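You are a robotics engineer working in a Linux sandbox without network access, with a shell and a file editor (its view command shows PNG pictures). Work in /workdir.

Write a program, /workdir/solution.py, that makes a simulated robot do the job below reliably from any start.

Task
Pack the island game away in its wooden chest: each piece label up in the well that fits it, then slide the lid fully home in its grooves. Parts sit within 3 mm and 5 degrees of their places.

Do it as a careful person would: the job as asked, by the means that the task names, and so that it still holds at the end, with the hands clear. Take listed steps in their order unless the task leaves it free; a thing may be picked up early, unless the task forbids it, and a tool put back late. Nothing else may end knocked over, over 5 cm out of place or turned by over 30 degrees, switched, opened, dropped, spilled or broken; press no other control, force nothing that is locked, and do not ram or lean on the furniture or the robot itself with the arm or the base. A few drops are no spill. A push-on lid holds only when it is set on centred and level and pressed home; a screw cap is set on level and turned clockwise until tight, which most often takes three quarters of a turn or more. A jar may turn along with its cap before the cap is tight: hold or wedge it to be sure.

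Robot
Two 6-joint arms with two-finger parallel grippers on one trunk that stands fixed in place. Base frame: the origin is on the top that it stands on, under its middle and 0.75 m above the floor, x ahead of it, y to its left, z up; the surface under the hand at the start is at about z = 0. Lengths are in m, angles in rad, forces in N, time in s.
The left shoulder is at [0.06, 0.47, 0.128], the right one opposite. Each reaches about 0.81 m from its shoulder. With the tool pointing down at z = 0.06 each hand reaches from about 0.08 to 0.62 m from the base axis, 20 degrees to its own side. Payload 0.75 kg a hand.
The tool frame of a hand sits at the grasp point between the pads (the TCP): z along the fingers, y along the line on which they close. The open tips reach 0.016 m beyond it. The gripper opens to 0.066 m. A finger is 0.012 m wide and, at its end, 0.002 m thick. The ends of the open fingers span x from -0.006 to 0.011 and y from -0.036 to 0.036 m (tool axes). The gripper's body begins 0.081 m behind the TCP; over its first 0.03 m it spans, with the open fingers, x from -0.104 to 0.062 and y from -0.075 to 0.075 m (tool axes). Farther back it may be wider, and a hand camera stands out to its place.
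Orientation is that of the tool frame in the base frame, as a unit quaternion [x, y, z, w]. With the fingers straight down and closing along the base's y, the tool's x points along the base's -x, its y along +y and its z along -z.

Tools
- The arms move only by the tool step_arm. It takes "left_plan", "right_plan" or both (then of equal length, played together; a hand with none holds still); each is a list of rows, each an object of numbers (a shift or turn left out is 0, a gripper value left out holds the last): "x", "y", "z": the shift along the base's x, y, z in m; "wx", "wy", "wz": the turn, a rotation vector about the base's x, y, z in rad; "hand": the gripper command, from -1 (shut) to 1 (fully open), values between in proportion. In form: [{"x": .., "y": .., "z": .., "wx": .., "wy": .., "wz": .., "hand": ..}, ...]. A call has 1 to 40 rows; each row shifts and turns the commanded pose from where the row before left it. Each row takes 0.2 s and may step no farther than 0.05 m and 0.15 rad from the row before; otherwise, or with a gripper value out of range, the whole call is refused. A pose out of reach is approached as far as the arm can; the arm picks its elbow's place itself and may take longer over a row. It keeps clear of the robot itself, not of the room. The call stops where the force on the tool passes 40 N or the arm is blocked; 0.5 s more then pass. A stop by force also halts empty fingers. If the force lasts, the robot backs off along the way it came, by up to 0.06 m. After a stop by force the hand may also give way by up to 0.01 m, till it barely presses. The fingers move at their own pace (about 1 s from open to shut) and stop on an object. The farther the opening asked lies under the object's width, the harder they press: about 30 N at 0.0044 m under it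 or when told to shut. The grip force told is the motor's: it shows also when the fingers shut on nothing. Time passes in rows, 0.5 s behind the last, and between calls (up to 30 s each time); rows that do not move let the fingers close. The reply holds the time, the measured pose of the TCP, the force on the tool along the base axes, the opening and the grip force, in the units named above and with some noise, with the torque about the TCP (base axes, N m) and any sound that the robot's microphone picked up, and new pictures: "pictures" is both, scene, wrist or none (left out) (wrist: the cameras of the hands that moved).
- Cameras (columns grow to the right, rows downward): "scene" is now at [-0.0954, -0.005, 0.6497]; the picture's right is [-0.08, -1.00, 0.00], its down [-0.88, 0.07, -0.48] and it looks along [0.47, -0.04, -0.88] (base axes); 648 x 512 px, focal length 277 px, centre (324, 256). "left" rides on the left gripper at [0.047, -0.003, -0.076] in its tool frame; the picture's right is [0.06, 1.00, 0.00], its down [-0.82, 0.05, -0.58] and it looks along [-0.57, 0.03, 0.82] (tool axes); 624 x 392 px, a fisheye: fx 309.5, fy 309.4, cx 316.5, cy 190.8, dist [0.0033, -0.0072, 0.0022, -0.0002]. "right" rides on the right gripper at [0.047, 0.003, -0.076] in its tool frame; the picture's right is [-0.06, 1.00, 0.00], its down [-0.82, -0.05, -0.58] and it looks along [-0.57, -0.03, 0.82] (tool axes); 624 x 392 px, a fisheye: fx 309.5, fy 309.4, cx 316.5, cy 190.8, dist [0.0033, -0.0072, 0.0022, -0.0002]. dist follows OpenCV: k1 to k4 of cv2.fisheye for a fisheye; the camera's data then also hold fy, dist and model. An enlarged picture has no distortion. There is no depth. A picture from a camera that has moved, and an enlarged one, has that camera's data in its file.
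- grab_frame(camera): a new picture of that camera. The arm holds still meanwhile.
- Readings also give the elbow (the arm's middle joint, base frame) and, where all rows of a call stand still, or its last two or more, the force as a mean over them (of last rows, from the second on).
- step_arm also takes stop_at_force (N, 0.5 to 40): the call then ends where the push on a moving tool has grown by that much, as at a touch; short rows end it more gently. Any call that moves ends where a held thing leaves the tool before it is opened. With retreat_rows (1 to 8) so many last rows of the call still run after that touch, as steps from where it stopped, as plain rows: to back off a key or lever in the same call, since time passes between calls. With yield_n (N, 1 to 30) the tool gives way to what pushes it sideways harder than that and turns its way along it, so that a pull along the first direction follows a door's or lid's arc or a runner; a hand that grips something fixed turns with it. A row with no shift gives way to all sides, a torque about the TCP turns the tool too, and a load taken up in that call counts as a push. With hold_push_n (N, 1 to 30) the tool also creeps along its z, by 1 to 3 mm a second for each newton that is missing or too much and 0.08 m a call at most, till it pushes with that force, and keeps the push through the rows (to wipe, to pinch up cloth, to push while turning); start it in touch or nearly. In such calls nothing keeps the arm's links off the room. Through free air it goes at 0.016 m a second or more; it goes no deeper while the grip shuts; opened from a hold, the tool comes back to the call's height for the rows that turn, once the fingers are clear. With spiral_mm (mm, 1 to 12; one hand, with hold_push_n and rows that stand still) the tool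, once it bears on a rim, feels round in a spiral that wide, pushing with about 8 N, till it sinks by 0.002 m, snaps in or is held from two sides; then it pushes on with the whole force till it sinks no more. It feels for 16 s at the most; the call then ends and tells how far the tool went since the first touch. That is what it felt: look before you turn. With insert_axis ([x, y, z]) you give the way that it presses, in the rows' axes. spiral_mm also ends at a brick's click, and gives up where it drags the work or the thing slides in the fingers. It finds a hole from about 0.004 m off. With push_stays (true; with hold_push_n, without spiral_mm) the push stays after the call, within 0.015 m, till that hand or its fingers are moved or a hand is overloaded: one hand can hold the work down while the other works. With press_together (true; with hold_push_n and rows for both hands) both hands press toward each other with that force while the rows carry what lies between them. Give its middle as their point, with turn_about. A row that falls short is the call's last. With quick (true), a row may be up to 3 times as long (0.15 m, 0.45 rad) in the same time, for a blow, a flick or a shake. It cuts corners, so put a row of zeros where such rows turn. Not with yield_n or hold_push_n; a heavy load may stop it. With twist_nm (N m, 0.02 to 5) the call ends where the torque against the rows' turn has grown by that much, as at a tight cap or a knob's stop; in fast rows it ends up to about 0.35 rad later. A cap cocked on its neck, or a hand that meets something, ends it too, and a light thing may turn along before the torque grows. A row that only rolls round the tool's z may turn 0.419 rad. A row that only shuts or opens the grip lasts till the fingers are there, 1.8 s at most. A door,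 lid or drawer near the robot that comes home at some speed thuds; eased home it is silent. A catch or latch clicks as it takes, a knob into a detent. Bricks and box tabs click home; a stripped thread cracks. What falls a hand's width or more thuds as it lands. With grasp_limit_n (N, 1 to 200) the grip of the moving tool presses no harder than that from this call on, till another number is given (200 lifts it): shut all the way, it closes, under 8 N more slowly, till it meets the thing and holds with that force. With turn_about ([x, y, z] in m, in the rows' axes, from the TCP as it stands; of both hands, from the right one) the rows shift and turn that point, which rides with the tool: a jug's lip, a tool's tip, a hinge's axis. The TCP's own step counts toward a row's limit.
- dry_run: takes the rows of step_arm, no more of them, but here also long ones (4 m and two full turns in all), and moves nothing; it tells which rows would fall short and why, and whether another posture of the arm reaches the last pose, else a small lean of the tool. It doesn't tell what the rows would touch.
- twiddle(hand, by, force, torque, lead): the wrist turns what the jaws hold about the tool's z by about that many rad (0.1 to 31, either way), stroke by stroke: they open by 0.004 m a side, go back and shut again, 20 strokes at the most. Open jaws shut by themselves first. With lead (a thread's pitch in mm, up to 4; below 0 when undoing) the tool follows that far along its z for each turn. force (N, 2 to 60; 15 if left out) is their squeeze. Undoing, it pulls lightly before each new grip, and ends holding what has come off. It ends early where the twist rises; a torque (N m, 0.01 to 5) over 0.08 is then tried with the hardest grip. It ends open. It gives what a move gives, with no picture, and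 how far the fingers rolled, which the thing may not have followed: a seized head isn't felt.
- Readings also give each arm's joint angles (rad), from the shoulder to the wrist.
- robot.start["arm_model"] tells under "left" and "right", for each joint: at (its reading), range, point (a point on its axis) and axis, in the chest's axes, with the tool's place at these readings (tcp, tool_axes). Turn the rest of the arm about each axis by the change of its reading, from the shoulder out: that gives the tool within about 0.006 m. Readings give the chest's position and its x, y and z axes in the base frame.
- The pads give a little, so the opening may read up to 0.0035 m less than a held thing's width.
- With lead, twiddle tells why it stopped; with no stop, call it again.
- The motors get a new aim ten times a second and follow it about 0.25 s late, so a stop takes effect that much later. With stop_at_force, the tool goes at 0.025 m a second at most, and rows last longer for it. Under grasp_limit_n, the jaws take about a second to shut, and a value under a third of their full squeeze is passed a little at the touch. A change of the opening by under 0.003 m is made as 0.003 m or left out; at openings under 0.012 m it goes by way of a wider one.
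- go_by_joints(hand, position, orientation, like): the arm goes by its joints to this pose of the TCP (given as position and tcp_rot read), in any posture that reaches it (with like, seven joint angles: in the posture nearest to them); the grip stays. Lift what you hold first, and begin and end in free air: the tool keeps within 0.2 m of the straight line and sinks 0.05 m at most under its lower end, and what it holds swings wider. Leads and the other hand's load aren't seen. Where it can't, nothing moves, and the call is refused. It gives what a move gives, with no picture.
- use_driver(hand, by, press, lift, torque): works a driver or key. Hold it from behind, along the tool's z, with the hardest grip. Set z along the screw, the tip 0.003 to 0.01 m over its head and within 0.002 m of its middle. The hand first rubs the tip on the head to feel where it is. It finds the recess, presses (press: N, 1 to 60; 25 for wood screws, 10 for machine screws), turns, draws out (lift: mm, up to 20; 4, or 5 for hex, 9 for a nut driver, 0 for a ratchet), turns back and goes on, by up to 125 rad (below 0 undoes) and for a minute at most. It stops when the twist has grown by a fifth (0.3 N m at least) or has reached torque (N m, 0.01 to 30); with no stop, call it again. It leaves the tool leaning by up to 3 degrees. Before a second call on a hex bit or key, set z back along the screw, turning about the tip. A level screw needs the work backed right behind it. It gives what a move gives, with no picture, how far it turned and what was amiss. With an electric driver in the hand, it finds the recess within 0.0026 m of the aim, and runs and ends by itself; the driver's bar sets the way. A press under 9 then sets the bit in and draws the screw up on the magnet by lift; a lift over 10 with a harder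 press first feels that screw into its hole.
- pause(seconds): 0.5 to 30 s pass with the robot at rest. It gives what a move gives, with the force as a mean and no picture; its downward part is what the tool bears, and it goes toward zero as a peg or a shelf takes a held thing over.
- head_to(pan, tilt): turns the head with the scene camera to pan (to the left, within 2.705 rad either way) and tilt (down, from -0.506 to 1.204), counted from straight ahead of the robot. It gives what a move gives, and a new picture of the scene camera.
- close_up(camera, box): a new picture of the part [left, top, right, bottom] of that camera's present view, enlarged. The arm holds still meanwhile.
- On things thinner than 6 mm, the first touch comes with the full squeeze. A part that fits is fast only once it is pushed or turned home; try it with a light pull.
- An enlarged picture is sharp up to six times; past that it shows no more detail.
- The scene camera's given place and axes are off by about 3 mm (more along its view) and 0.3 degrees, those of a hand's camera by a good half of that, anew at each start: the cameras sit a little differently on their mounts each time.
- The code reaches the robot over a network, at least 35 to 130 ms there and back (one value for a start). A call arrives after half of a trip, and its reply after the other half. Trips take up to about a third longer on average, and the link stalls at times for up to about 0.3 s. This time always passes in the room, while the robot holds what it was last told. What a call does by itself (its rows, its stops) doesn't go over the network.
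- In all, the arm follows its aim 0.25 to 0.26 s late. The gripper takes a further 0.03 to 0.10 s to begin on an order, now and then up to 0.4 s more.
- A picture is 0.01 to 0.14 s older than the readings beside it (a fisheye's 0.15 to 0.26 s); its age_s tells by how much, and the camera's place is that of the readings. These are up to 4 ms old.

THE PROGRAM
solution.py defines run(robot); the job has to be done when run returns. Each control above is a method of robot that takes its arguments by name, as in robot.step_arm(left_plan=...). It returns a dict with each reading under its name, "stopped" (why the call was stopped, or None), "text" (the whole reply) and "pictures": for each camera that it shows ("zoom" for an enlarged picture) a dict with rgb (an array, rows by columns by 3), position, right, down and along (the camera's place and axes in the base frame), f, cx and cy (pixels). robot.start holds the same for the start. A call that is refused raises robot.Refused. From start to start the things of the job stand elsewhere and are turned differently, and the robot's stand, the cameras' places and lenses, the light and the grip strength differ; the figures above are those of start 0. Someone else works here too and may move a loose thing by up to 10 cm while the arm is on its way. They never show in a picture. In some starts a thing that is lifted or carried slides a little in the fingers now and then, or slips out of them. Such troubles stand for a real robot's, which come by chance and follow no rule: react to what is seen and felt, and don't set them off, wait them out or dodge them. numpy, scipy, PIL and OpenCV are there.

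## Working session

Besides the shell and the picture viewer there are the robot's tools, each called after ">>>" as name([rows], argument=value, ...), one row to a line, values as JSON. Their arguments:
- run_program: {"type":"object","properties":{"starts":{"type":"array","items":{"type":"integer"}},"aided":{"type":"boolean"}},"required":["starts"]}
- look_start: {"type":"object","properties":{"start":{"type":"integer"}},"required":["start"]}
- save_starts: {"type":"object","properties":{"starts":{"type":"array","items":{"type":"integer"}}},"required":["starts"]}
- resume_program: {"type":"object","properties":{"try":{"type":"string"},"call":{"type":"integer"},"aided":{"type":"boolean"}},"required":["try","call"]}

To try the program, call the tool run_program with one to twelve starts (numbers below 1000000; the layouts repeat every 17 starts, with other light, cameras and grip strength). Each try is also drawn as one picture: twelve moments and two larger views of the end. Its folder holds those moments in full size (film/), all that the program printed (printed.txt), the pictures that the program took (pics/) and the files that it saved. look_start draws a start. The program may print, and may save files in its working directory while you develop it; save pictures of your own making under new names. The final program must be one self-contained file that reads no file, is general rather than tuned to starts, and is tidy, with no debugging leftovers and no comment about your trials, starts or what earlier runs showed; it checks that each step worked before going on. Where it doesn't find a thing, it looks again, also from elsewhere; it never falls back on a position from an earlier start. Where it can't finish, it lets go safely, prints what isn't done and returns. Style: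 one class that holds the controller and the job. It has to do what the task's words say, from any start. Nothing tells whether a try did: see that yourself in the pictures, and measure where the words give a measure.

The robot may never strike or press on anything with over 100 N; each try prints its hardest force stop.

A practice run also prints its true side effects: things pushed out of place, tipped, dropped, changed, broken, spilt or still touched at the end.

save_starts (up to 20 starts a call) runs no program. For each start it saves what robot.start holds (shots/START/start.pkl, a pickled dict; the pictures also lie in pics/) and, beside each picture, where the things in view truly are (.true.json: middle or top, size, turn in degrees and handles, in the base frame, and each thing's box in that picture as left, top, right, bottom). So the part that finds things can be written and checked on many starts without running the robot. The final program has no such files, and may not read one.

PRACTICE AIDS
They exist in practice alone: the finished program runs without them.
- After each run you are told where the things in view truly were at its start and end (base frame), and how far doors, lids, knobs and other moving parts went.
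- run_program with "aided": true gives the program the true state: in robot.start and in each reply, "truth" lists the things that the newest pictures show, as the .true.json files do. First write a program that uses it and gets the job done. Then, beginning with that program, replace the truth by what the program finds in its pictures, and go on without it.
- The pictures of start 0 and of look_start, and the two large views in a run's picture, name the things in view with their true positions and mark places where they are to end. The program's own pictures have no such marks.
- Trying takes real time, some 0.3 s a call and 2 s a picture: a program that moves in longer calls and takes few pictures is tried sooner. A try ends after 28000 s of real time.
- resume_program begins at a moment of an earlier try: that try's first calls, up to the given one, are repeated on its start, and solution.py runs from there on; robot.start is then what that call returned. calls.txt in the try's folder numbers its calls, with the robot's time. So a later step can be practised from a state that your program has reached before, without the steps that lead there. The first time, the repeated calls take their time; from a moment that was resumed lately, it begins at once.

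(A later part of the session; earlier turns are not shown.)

```bash
cd /workdir && ls && wc -l src/*.py work/dev.py work/t10.py && cat build.sh && cat src/p1_geometry.py src/p2_shapes.py
```

```text
__pycache__
build.sh
pics
runs
shots
solution.py
src
start0
work
   83 src/p1_geometry.py
  167 src/p2_shapes.py
  249 src/p3_vision.py
  102 src/p4_arm.py
  883 src/p5_packer.py
   70 work/dev.py
   16 work/t10.py
 1570 total
#!/bin/sh
# build.sh [dev] [extra file]
cd /workdir
cat src/p*.py > solution.py
if [ "$1" = dev ]; then cat work/dev.py $2 >> solution.py; fi
python3 -m py_compile solution.py && wc -l solution.py
"""Packs the island game into its chest and slides the lid home."""
import itertools
from types import SimpleNamespace as Record

import cv2
import numpy as np
from scipy.linalg import block_diag
from scipy.spatial import ConvexHull
from scipy.spatial.transform import Rotation

MM = 1e-3
DEG = np.pi / 180
UP = np.array([0.0, 0.0, 1.0])


# ---------------------------------------------------------------- poses

def pose(rotation=np.eye(3), position=(0, 0, 0)):
    T = np.eye(4)
    T[:3, :3], T[:3, 3] = rotation, position
    return T


def shift(x, y, z):
    return pose(position=(x, y, z))


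def turn(axis, angle):
    """Pose turned about the x (0), y (1) or z (2) axis."""
    T, a, b = np.eye(4), (axis + 1) % 3, (axis + 2) % 3
    T[a, a] = T[b, b] = np.cos(angle)
    T[b, a], T[a, b] = np.sin(angle), -np.sin(angle)
    return T


def inverse(T):
    return pose(T[:3, :3].T, -T[:3, :3].T @ T[:3, 3])


def apply(T, points):
    return np.asarray(points) @ T[:3, :3].T + T[:3, 3]


def twist(v):
    """Pose (or stack of poses) from a shift followed by a rotation vector."""
    v = np.asarray(v, float)
    T = np.zeros(v.shape[:-1] + (4, 4))
    T[..., :3, :3] = Rotation.from_rotvec(v[..., 3:]).as_matrix()
    T[..., :3, 3], T[..., 3, 3] = v[..., :3], 1
    return T


def untwist(T):
    return np.r_[T[:3, 3], Rotation.from_matrix(T[:3, :3]).as_rotvec()]


def difference(target, start):
    """Shift and rotation vector, in base axes, that lead from one pose to another."""
    return np.r_[target[:3, 3] - start[:3, 3],
                 Rotation.from_matrix(target[:3, :3] @ start[:3, :3].T).as_rotvec()]


def unit(v):
    return v / (np.linalg.norm(v, axis=-1, keepdims=True) + 1e-12)


def angle_between(a, b):
    return np.arccos(np.clip(a @ b, -1, 1))


def lattice(low, high, spacing):
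    axes = [np.linspace(a, b, int((b - a) / spacing) + 2) for a, b in zip(low, high)]
    return np.array(list(itertools.product(*axes)))


def doubt(T, sideways, height, tilt, yaw, pivot=None):
    """Covariance, in the frame of pose T, of an upset given in mm and degrees along the base's axes."""
    arm = np.zeros(3) if pivot is None else T[:3, 3] - pivot
    A = block_diag(T[:3, :3].T, T[:3, :3].T)
    A[:3, 3:] = T[:3, :3].T @ np.cross(np.eye(3), arm).T
    return A @ np.diag(np.r_[np.array([sideways, sideways, height]) * MM, np.array([tilt, tilt, yaw]) * DEG] ** 2) @ A.T


# ---------------------------------------------------------------- shapes

COLOURS = ("white", "blue", "sea", "teal", "green", "red", "brown", "yellow", "wood", "grey")


def rectangle(length, width):
    return np.array([(-1, -1), (1, -1), (1, 1), (-1, 1)]) * (length / 2, width / 2)


def circle(diameter, sides=48):
    a = np.arange(sides) * 2 * np.pi / sides
    return np.c_[np.cos(a), np.sin(a)] * diameter / 2


def figure(size):
    return rectangle(*size) if len(size) == 2 else circle(*size)


def at_height(polygon, z):
    return np.c_[polygon, np.full(len(polygon), z)]


def edge(a, b, face, beyond, colour, step, crease=False):
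    """Samples along an edge (given in mm) of a face, which lies on its left.

    Columns: point, direction, normal of the face, normal of the face beyond the edge,
    colour, and whether it also shows when both faces are in view.
    """
    n = max(1, int(np.linalg.norm(b - a) / step))
    points = a + (np.arange(n)[:, None] + 0.5) / n * (b - a)
    rest = np.r_[unit(b - a), face, beyond, COLOURS.index(colour), crease]
    return np.c_[points * MM, np.tile(rest, (n, 1))]


def sides(polygon, z):
    """Start, end and outward normal of each side of an anticlockwise polygon."""
    corners = at_height(polygon, z)
    ends = np.roll(corners, -1, axis=0)
    return list(zip(corners, ends, unit(np.cross(ends - corners, UP))))


def mark(polygon, z, colour, step):
    return [edge(a, b, UP, UP, colour, step, crease=True) for a, b, _ in sides(polygon, z)]


def rim(polygon, z, facing, colour, step, wall_colour=None, taper=0):
    """Edges round a level face that looks up (1) or down (-1): by turns those of the face and of a wall."""
    edges = []
    for a, b, n in sides(polygon, z):
        (a, b), n = (a, b)[::facing], unit(n + taper * UP)
        edges += [edge(a, b, facing * UP, n, colour, step), edge(b, a, n, facing * UP, wall_colour or colour, step)]
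    return edges


def prism(polygon, bottom, top, colour, step, foot=None):
    edges = rim(polygon, top, 1, colour, step) + rim(polygon, bottom, -1, colour, step, foot)
    if top - bottom > 2 * step:
        walls, drop = sides(polygon, top), UP * (top - bottom)
        for (_, b, n), (_, _, m) in zip(walls, walls[1:] + walls[:1]):
            edges += [edge(b - drop, b, n, m, colour, step), edge(b, b - drop, m, n, colour, step)]
    return edges


def hollow(polygon, floor, top, step):
    edges, drop = [], UP * (top - floor)
    for a, b, n in sides(polygon, top):
        edges += [edge(b, a, UP, -n, "white", step, crease=True),
                  edge(b - drop, a - drop, -n, n, "white", step)]
    return edges


def solid(polygon, bottom, top):
    """Upright convex block (given in mm) as its corners and its bounding planes."""
    polygon = polygon[::3] if len(polygon) > 16 else polygon
    corners = np.r_[at_height(polygon, bottom), at_height(polygon, top)] * MM
    return Record(corners=corners, planes=np.unique(ConvexHull(corners).equations.round(6), axis=0))


def make_shape(edges, solids, colour, turns, shades=(), seat=None):
    """Shades are the solids that may hide the shape's own edges; turns, how often it fits itself."""
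    table = np.vstack(edges)
    crease = table[:, 13] > 0
    corners = np.vstack([s.corners for s in solids])
    low, high = corners.min(0), corners.max(0)
    return Record(points=table[:, :3], along=table[:, 3:6], face=table[:, 6:9], beyond=table[:, 9:12],
                  colours=table[:, 12].astype(int), crease=crease, label=crease & (seat is not None), solids=solids,
                  colour=COLOURS.index(colour), corners=corners, size=high - low, middle=(low + high) / 2,
                  turns=[turn(2, 2 * np.pi * k / turns) for k in range(turns)], round=turns > 4,
                  shades=[s.planes for s in shades], seat=seat)


def grounded(shape, up):
    """Pose at which the shape rests on the origin with one of its own directions pointing up."""
    x = np.array([1.0, 0, 0]) if abs(up[2]) > 0.9 else np.cross(up, UP)
    R = np.array([x, np.cross(up, x), up])
    return pose(R, -np.r_[(R @ shape.middle)[:2], (shape.corners @ up).min()])


def breadth(shape, axis):
    return np.ptp(shape.corners @ axis)


# name: outline, height, label, colour, place of its well in the chest (x, y, turn in degrees)
PIECES = {
    "ship box": ((54, 36), 36, (48, 22), "red", (-72, -33, 90)),
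    "pawn box": ((40, 40), 34, (34, 22), "green", (21, -34, 0)),
    "coin tin": ((34,), 32, (29,), "yellow", (73, -34, 0)),
    "map tile box": ((84, 44), 40, (78, 22), "blue", (-50, 37, 0)),
    "dice cup": ((46,), 43, (40,), "brown", (70, 36, 0)),
    "tide card box": ((62, 21), 44, (56, 16), "teal", (-26, -31, 90)),
    "sand timer": ((24,), 44, None, "yellow", (20, 38, 0)),
}
WELL_FLOOR, INSERT_TOP, SILL_TOP, WALL_TOP = 6, 20, 52.6, 64
WELL_PLAY = 1.6
TIMER_END = 22
MOUTH = shift(0.113, 0, SILL_TOP * MM)  # middle of the sill's outer edge, in the chest's frame
NOSE = shift(-0.1105, 0, 0)  # middle of the leading edge, in the lid's frame
LID_TRAVEL = 0.222


def piece_shape(name):
    outline, height, label, colour, (x, y, angle) = PIECES[name]
    polygon = figure(outline)
    if label:
        shoulder = height - 2 * (name == "dice cup")
        foot = "white" if name == "coin tin" else colour  # the tin mirrors; its foot shows by brightness only
        edges = prism(polygon, 0, shoulder, colour, 4, foot) + mark(figure(label), height, "white", 3)
    else:
        edges = []
        for end, facing in ((0, -1), (height, 1)):  # two tapered caps on a clear tube
            edges += rim(circle(TIMER_END), end, facing, colour, 4, taper=0.2 * facing)
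            edges += rim(polygon, end - 5 * facing, -facing, colour, 4, taper=0.2 * facing)[1::2]
    seat = shift(x * MM, y * MM, WELL_FLOOR * MM) @ turn(2, angle * DEG)
    turns = 24 if len(outline) == 1 else 4 if outline[0] == outline[1] else 2
    return make_shape(edges, [solid(polygon, 0, height)], colour, turns, seat=seat)


def squeezed(shape, axis, share):
    """The shape made narrower by a share along an axis; it bulges a little across that."""
    across = np.cross(UP, axis)
    stretch = np.eye(3) + share * (0.3 * np.outer(across, across) - np.outer(axis, axis))
    return Record(**{**vars(shape), "points": shape.points @ stretch})


def chest_shape():
    """The chest stands on z = 0 and takes its lid from the +x end."""
    walls = np.array([(113, 83), (-113, 83), (-113, -83), (113, -83),
                      (113, -75), (-105, -75), (-105, 75), (113, 75)])
    sill, inside = rectangle(8, 150) + (109, 0), rectangle(210, 150)
    edges = prism(walls, 0, WALL_TOP, "brown", 8) + prism(sill, 0, SILL_TOP, "brown", 8)
    edges = [e[(abs(e[:, :2]) > (106 * MM, 76 * MM)).any(1) | (e[:, 2] > INSERT_TOP * MM)] for e in edges]
    edges += mark(inside, INSERT_TOP, "white", 6)
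    for outline, _, _, _, (x, y, angle) in PIECES.values():
        polygon = figure(np.add(outline, WELL_PLAY))
        polygon = polygon[::2] if len(outline) == 1 else polygon @ turn(2, angle * DEG)[:2, :2].T
        edges += hollow(polygon + (x, y), WELL_FLOOR, INSERT_TOP, 5)
    solids = [solid(rectangle(226, 8) + (0, y), 0, WALL_TOP) for y in (-79, 79)]
    solids += [solid(rectangle(8, 166) - (109, 0), 0, WALL_TOP), solid(sill, 0, SILL_TOP)]
    return make_shape(edges, solids + [solid(inside, 0, INSERT_TOP)], "brown", 1, shades=solids)


def lid_shape():
    edges = mark(rectangle(197, 140.2), 5, "sea", 5) + prism(circle(20, 24), 20.5, 24, "brown", 5)
    knob = solid(circle(19), 5, 24)
    return make_shape(edges, [solid(rectangle(221, 156.4), 0, 5), knob], "sea", 2, shades=[knob])
```

```bash
cd /workdir && cat src/p3_vision.py src/p4_arm.py
```

```text
# ---------------------------------------------------------------- seeing

TABLE = (-0.1, -0.62), (0.72, 0.62)  # corners of the part that is searched


def colour_maps(rgb):
    """How well each pixel agrees with each of COLOURS, from 0 to 1."""
    smooth = cv2.GaussianBlur(rgb, (0, 0), 0.8) + 8
    u, v = np.log(smooth[..., 0] / smooth[..., 1]), np.log(smooth[..., 1] / smooth[..., 2])
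    hue, depth = np.arctan2(v, u) / DEG, np.hypot(u, v)

    def near(middle, width, full):
        return np.exp(-(((hue - middle + 180) % 360 - 180) / width) ** 4) * np.minimum(depth / full, 1) ** 2

    white = 2 * smooth.min(2) / 255
    yellow = np.clip((v - 1.5 * u) / 0.6, 0, 1) * near(80, 25, 0.1)
    return np.stack([white, near(-135, 30, 0.45), near(-165, 35, 0.4), near(170, 28, 0.5), near(118, 25, 0.5),
                     near(8, 16, 0.7), near(30, 19, 0.4), yellow, near(60, 20, 0.3),
                     np.exp(-(depth / 0.28) ** 4)]).astype(np.float32)


def make_view(picture):
    rgb = picture["rgb"].astype(np.float32)
    axes = Rotation.from_matrix(np.array([picture["right"], picture["down"], picture["along"]]).T)
    return Record(lens=picture, rgb=rgb, maps=colour_maps(rgb), clear=np.ones(rgb.shape[:2], np.uint8),
                  pose=pose(axes.as_matrix(), picture["position"]))


def project(view, points):
    """Pixels of points given in the camera's frame."""
    lens, x, y, z = view.lens, points[..., 0], points[..., 1], points[..., 2]
    if lens.get("model") == "fisheye":
        r = np.hypot(x, y) + 1e-9
        t = np.arctan2(r, z)
        scale = t * np.polyval([*lens["dist"][::-1], 1], t * t) / r
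    else:
        scale = 1 / np.maximum(z, 1e-3)
    return np.stack([lens["cx"] - 0.5 + lens["f"] * scale * x,
                     lens["cy"] - 0.5 + lens.get("fy", lens["f"]) * scale * y], -1)


def pixel_index(view, uv):
    """Nearest row and column, and whether they show the room."""
    height, width = view.clear.shape
    column = np.clip(uv[..., 0] + 0.5, 0, width - 1).astype(int)
    row = np.clip(uv[..., 1] + 0.5, 0, height - 1).astype(int)
    inside = (column > 2) & (column < width - 3) & (row > 2) & (row < height - 3)
    return row, column, inside & (view.clear[row, column] > 0)


def hidden(eye, points, blocks):
    """Which points have one of the convex blocks (bounding planes) between them and the eye."""
    result = np.zeros(len(points), bool)
    for planes in blocks:
        start = planes[:, :3] @ eye + planes[:, 3] + 0.3 * MM
        slope = (points - eye) @ planes[:, :3].T + 1e-12
        t = -start / slope
        result |= np.where(slope < 0, t, 0).max(1).clip(0) < np.where(slope > 0, t, 1).min(1).clip(None, 1)
    return result


def showing(shape, eyes, rows=slice(None)):
    """For each eye (in the shape's frame), which edge samples make a line in the picture."""
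    points, face, beyond = shape.points[rows], shape.face[rows], shape.beyond[rows]
    front = eyes @ face.T > (points * face).sum(1)
    other = eyes @ beyond.T - (points * beyond).sum(1)
    wide = other > 0.2 * np.linalg.norm(eyes, axis=1)[:, None]
    return front & ((other < 0) | (wide & shape.crease[rows]))


def trace(view, points, along):
    """Pixels of edge samples (camera frame) and the picture directions toward their faces."""
    uv = project(view, points)
    tangent = unit(project(view, points + along * 0.1 * MM) - uv)
    return uv, tangent[:, ::-1] * (1, -1)


def contrast(view, shape, poses, spread, rows):
    """Mean colour step across the shape's edges, for a stack of poses in the camera's frame."""
    R, p = poses[:, :3, :3], poses[:, :3, 3]
    k, i = np.nonzero(showing(shape, -np.einsum("kji,kj->ki", R, p), rows))
    i = rows[i]
    points = np.einsum("kij,kj->ki", R[k], shape.points[i]) + p[k]
    uv, inward = trace(view, points, np.einsum("kij,kj->ki", R[k], shape.along[i]))
    inward *= np.maximum(spread * view.lens["f"] / np.linalg.norm(points, axis=1), 1)[:, None]
    row_in, column_in, seen_in = pixel_index(view, uv + inward)
    row_out, column_out, seen_out = pixel_index(view, uv - inward)
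    seen = seen_in & seen_out
    step = view.maps[shape.colours[i], row_in, column_in] - view.maps[shape.colours[i], row_out, column_out]
    total = np.bincount(k, np.clip(step, -0.7, 0.7) * seen, len(poses))
    return total / (np.bincount(k, 0.8 * seen + 0.2, len(poses)) + 1)


def thinned(rows, count):
    return np.random.default_rng(0).permutation(rows)[:count]


def search(view, shape, guess, covariance, blocks):
    """Pose of best contrast among those that the covariance allows around a guess."""
    rng = np.random.default_rng(0)
    rows = np.arange(len(shape.points))
    rows = thinned(rows[~hidden(inverse(guess)[:3, 3], shape.points, blocks)], 400)
    root = np.linalg.cholesky(covariance)
    best = np.zeros((1, 6))
    for count, width, spread in ((1200, 1.2, 5), (500, 0.5, 4), (400, 0.3, 3), (300, 0.15, 2), (300, 0.08, 1.5)):
        trial = np.r_[best, best[rng.integers(len(best), size=count)] + width * rng.normal(size=(count, 6))]
        score = contrast(view, shape, guess @ twist(trial @ root.T), spread * MM, rows)
        best = trial[np.argsort(0.001 * (trial ** 2).sum(1) - score)[:count // 50]]
    return guess @ twist(root @ best[0])


def find_edges(view, uv, inward, colours, reach):
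    """Offset (pixels, inward) of the likeliest colour edge at each sample, and whether it is a clear one."""
    offsets = np.arange(-reach - 2, reach + 2.01, 0.5)
    line = uv[:, None] + inward[:, None] * offsets[:, None]
    aside = (inward[:, ::-1] * (1, -1))[:, None]
    profile = sum(cv2.remap(view.rgb, (line + k * aside).astype(np.float32), None, cv2.INTER_CUBIC,
                            borderMode=cv2.BORDER_REPLICATE) for k in (-1, 0, 1)) / 3
    slope = np.linalg.norm(profile[:, 2:] - profile[:, :-2], axis=2)
    before, here, after = slope[:, 2:-4], slope[:, 3:-3], slope[:, 4:-2]
    row, column, _ = pixel_index(view, line)
    agreement = view.maps[colours[:, None], row, column]
    step = agreement[:, 8:] - agreement[:, :-8]
    offsets = offsets[4:-4]
    score = ((here > before) & (here >= after)) * np.sqrt(here) * (0.2 + np.clip(step / 0.15, 0, 1))
    score *= np.exp(-(offsets / reach) ** 2)
    best = np.arange(len(uv)), score.argmax(1)
    a, b, c = before[best], here[best], after[best]
    peak = offsets[best[1]] + 0.25 * (a - c) / np.minimum(a - 2 * b + c, -1e-6)
    return np.where(score[best] > 0, peak, 0), (score[best] > 0) & (b > 5) & (step[best] > 0.04)


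def refine(view, shape, T, guess, covariance, blocks):
    """Fits the shape's edges from pose T on, held loosely to the guess; None if too little shows.

    Light bleeds over edges, so all edges of one colour may lie a fraction of a pixel in or out.
    """
    prior = block_diag(np.linalg.inv(covariance), np.eye(len(COLOURS)) / 0.4 ** 2)
    nudges = twist(np.eye(6) * 1e-5)
    first = np.clip(3 * MM * view.lens["f"] / np.linalg.norm(apply(T, shape.middle)), 4, 14)
    for reach in np.round(np.r_[first, np.geomspace(first, 2, 4), 2]):
        eye = inverse(T)[:3, 3]
        rows = np.flatnonzero(showing(shape, eye[None])[0])
        rows = rows[~hidden(eye, shape.points[rows], blocks)]
        uv, inward = trace(view, apply(T, shape.points[rows]), shape.along[rows] @ T[:3, :3].T)
        seen = pixel_index(view, uv)[2]
        rows, uv, inward = rows[seen], uv[seen], inward[seen]
        if len(rows) < 12:
            return None
        offset, clear = find_edges(view, uv, inward, shape.colours[rows], reach)
        slopes = [((project(view, apply(T @ nudge, shape.points[rows])) - uv) * inward).sum(1) / 1e-5
                  for nudge in nudges]
        J = np.c_[np.transpose(slopes), np.eye(len(COLOURS))[shape.colours[rows]]]
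        step = np.zeros(J.shape[1])
        away = np.r_[untwist(inverse(guess) @ T), step[6:]]
        for scale in (reach / 2, reach / 4, reach / 4):
            weight = clear / (1 + ((offset - J @ step) / scale) ** 2) ** 2 / 0.3 ** 2 / max(1, len(rows) / 40)
            normal = J.T @ (J * weight[:, None]) + prior
            step = np.linalg.solve(normal, J.T @ (weight * offset) - prior @ away)
        T = T @ twist(step[:6])
    information = normal[:6, :6] - prior[:6, :6] - normal[:6, 6:] @ np.linalg.solve(normal[6:, 6:], normal[6:, :6])
    good = clear & (abs(offset - J @ step) < 0.8)
    label = rows[shape.label[rows]]
    return Record(pose=T, information=information, support=good.sum() / (len(rows) + 5), rows=rows, good=good,
                  contrast=contrast(view, shape, T[None], 1.5 * MM, rows)[0],
                  blank=len(label) > 15 and contrast(view, shape, T[None], 1.5 * MM, label)[0] < 0.15)


def lasting_error(T):
    """Covariance of what a fit at pose T gets wrong however many edges it sees."""
    sight_line = T[:3, :3].T @ T[:3, 3]
    distance = np.linalg.norm(sight_line)
    return block_diag(np.outer(sight_line, sight_line) * 0.004 ** 2 + np.eye(3) * (0.0007 * distance) ** 2,
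                      np.eye(3) * (0.15 + 0.6 * distance) ** 2 * DEG ** 2)


def convincing(fit):
    return fit is not None and fit.support > 0.4 and fit.contrast > 0.15 and not fit.blank


def colour_share(view, colour, points, radius):
    """Share of a colour in a square round each point (camera frame), and whether the point is in view."""
    row, column, seen = pixel_index(view, project(view, points))
    half = (radius * view.lens["f"] / np.linalg.norm(points, axis=1)).astype(int) + 1
    sums = cv2.integral(view.maps[colour] * view.clear)
    total = sum(a * b * sums[np.clip(row + a * half, 0, len(sums) - 1), np.clip(column + b * half, 0, len(sums[0]) - 1)]
                for a in (-1, 1) for b in (-1, 1))
    return total / (2 * half) ** 2, seen


def blobs(views, cameras, shape, points):
    """The few points round which the pictures agree best on a patch of the shape's colour and size."""
    radius, score = shape.size.mean() / 2, np.zeros(len(points))
    for view, camera in zip(views, cameras):
        near = apply(inverse(camera), points)
        (core, seen), (body, _), (around, _) = (colour_share(view, shape.colour, near, r * radius) for r in (0.7, 1.2, 2))
        score += seen * np.tanh((0.3 * core + 1.5 * body - 1.8 * around) / 0.3)
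    found = []
    for _ in range(5):
        found.append(points[score.argmax()])
        score[np.linalg.norm(points - found[-1], axis=1) < 1.5 * radius] = -np.inf
    return found


def tumbled(views, cameras, shape, middle):
    """The pose, of any turn and with about the given middle, that shows best in all pictures: (score, pose)."""
    rng = np.random.default_rng(0)
    quarters = twist(np.c_[np.zeros((24, 3)), Rotation.create_group("O").as_rotvec()])
    rows = thinned(np.arange(len(shape.points)), 500 if shape.round else 220)
    poses = shift(*middle)[None]
    for count, mm, degrees, spread in ((6000, 9, 25, 5), (3000, 5, 15, 4), (2000, 3, 8, 3), (1500, 1.5, 5, 2),
                                       (1000, 1, 3, 1.5), (600, 0.6, 1.5, 1.5)):
        trials = poses[rng.integers(len(poses), size=count)]
        trials[::2] = trials[::2] @ quarters[rng.integers(24, size=count // 2)]
        poses = np.r_[poses, trials @ twist(rng.normal(size=(count, 6)) * np.repeat([mm * MM, degrees * DEG], 3))]
        score = 0.02 * poses[:, 2, 2]
        for view, camera in zip(views, cameras):
            relative = inverse(camera) @ poses @ shift(*-shape.middle)
            score += contrast(view, shape, relative, spread * MM, rows)
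            score += 0.4 * contrast(view, shape, relative, spread * MM, rows[shape.label[rows]])
        poses = poses[np.argsort(-score)[:count // 60]]
    return score.max(), poses[0] @ shift(*-shape.middle)


def candidates(view, camera, shape, level):
    """The likeliest places on the table for a shape that stands upright at some level, as (score, pose)."""
    extent = shape.size.max()
    step = np.clip(extent / 14, 4 * MM, 14 * MM)
    places = lattice(*TABLE, step)
    middles = apply(inverse(camera), at_height(places, level + shape.middle[2]))
    share, seen = colour_share(view, shape.colour, middles, 0.6 * extent)
    places = places[seen & (share > 0.05)]
    yaws = np.arange(0, 1e-6 if shape.round else 2 * np.pi / len(shape.turns), min(3.2 * step / extent, 15 * DEG))
    poses = np.tile([shift(0, 0, level) @ turn(2, yaw) for yaw in yaws], (len(places), 1, 1, 1))
    poses[..., :2, 3] += places[:, None]
    poses = poses.reshape(-1, 4, 4)
    rows = np.arange(len(shape.points))
    rows = thinned(rows, 300 if shape.round else 130)
    score = np.concatenate([contrast(view, shape, inverse(camera) @ poses[k:k + 4000], 0.7 * step, rows)
                            for k in range(0, len(poses), 4000)] + [[]])
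    found = []
    while len(found) < 3 and score.max(initial=0) > 0.05:
        best = poses[score.argmax()]
        found.append((score.max(), best))
        alike = np.einsum("kij,ij->k", poses[:, :3, :3], best[:3, :3]) > 2.5
        score[alike & (np.linalg.norm(poses[:, :2, 3] - best[:2, 3], axis=1) < 3 * step)] = 0
    return found


# ---------------------------------------------------------------- the arms

SHOULDERS = {"left": np.array([0.06, 0.47, 0.128]), "right": np.array([0.06, -0.47, 0.128])}
UPPER_ARM, FOREARM, HAND = np.array([0.05955, 0, 0.3]), 0.3, 0.1998
STRAIGHT = np.arctan2(UPPER_ARM[0], UPPER_ARM[2])
PLAY = np.array([3, 15, 8, 3, 4, 4]) * 1e-3  # how far friction keeps each joint behind its command
DOWN = turn(1, np.pi)
HAND_CAMERA = shift(0.047, 0, -0.076)
FULL_GAP = 0.066

# Cross-sections of a finger in mm: z, x from, x to, y from, y to (y counts from the pad).
FINGER = [(16, -2, 9, 0, 2), (-20, -11, 16, 3, 17), (-44, -19, 24, 5, 26), (-56, -23, 34, 6, 28),
          (-81, -23, 34, 6, 28)]
# Blocks of the gripper's body in mm: x from, x to, y from, y to, z from, z to.
BODY = [(-35, 35, -75, 75, -100, -81), (35, 65, -15, 15, -100, -72), (-120, -35, -27, 27, -160, -100),
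        (-35, 35, -40, 40, -220, -100)]
# The table, the camera's mast and the arms' bases.
FIXTURES = [solid(rectangle(3000, 3000), -100, 0), solid(rectangle(150, 60) - (45, 0), 0, 700),
            solid(circle(115), 0, 30)]
FIXTURES += [solid(circle(diameter) + shoulder[:2] / MM, 0, height)
             for shoulder in SHOULDERS.values() for diameter, height in ((200, 20), (150, 170))]


def links(side, q):
    """Poses of the shoulder, the elbow, the wrist and the tool."""
    shoulder = shift(*SHOULDERS[side]) @ turn(2, q[0]) @ turn(1, q[1])
    elbow = shoulder @ shift(*UPPER_ARM) @ turn(1, q[2])
    wrist = elbow @ shift(0, 0, FOREARM) @ turn(2, q[3]) @ turn(1, q[4]) @ turn(2, q[5])
    return shoulder, elbow, wrist, wrist @ shift(0, 0, HAND)


def tool_pose(side, q):
    return links(side, q)[-1]


def solve_joints(side, T):
    """Joint angles, elbow up, for a tool pose or a stack of them; out of reach the arm is straight."""
    R = T[..., :3, :3]
    x, y, z = np.moveaxis(T[..., :3, 3] - HAND * R[..., 2] - SHOULDERS[side], -1, 0)
    upper, radius, swing = np.linalg.norm(UPPER_ARM), np.hypot(x, y), np.arctan2(y, x)
    bend = np.arccos(np.clip((radius ** 2 + z ** 2 - upper ** 2 - FOREARM ** 2) / (2 * upper * FOREARM), -1, 1))
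    rise = np.arctan2(radius, z) - np.arctan2(FOREARM * np.sin(bend), upper + FOREARM * np.cos(bend))
    pitch = rise + bend
    ahead = np.stack([np.cos(swing) * np.sin(pitch), np.sin(swing) * np.sin(pitch), np.cos(pitch)], -1)
    across = np.stack([-np.sin(swing), np.cos(swing), 0 * swing], -1)
    M = np.stack([np.cross(across, ahead), across, ahead], -2) @ R
    sign = np.where(M[..., 0, 2] < 0, -1, 1)
    return np.stack([swing, rise - STRAIGHT, bend + STRAIGHT,
                     np.arctan2(sign * M[..., 1, 2], sign * M[..., 0, 2]),
                     sign * np.arccos(np.clip(M[..., 2, 2], -1, 1)),
                     np.arctan2(sign * M[..., 2, 1], -sign * M[..., 2, 0])], -1)


def strain(q):
    """Cost of a posture: it grows toward the joints' limits and is infinite beyond them."""
    swing, rise, bend, roll, pitch, spin = np.moveaxis(q, -1, 0)
    bend = bend - STRAIGHT
    allowed = ((bend > 0.3) & (bend < 2.75) & (abs(swing) < 2.4) & (rise > -1.2) & (rise < 1.17)
               & (abs(roll) < 1.3) & (pitch > 0.2) & (pitch < 2.1) & (abs(spin) < 2.8))
    cost = 4 * np.maximum(0.7 - bend, 0) ** 2 + 0.05 * spin ** 2 + 2 * np.maximum(abs(spin) - 2.3, 0) ** 2
    return np.where(allowed, cost + 4 * np.maximum(0.5 - pitch, 0) ** 2, np.inf)


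def finger_parts(gap):
    """Points along the edges of the convex parts of both fingers, in the tool frame."""
    rings = [np.array([(x, y, z) for x in (x0, (x0 + x1) / 2, x1) for y in (y0, y1)]) * MM + (0, gap / 2, 0)
             for z, x0, x1, y0, y1 in FINGER]
    parts = [np.linspace(a, b, 12).reshape(-1, 3) for a, b in zip(rings, rings[1:])]
    return parts + [part * (1, -1, 1) for part in parts]


BODY_PARTS = [lattice(block[::2], block[1::2], 25) * MM for block in BODY]


def hand_points(gap):
    return np.vstack(finger_parts(gap) + BODY_PARTS)


def moved_planes(T, planes):
    normals = planes[:, :3] @ T[:3, :3].T
    return np.c_[normals, planes[:, 3] - normals @ T[:3, 3]]


def distances(points, blocks):
    """About how far each point is from the nearest of the convex blocks; below zero it is in it."""
    return np.min([(planes[:, :3] @ points.T + planes[:, 3:]).max(0) for planes in blocks], axis=0)


def clearance(points, blocks):
    return distances(points, blocks).min()


def mask_out(view, parts, margin):
    """Marks convex parts (points in the camera's frame) as standing in front of the room."""
    for points in parts:
        points = points[points[:, 2] > 5 * MM]
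        if len(points) > 2:
            hull = cv2.convexHull(np.clip(project(view, points), -4000, 4000).astype(np.int32))
            cv2.fillConvexPoly(view.clear, hull, 0)
            cv2.polylines(view.clear, [hull], True, 0, 2 * margin + 1)
```

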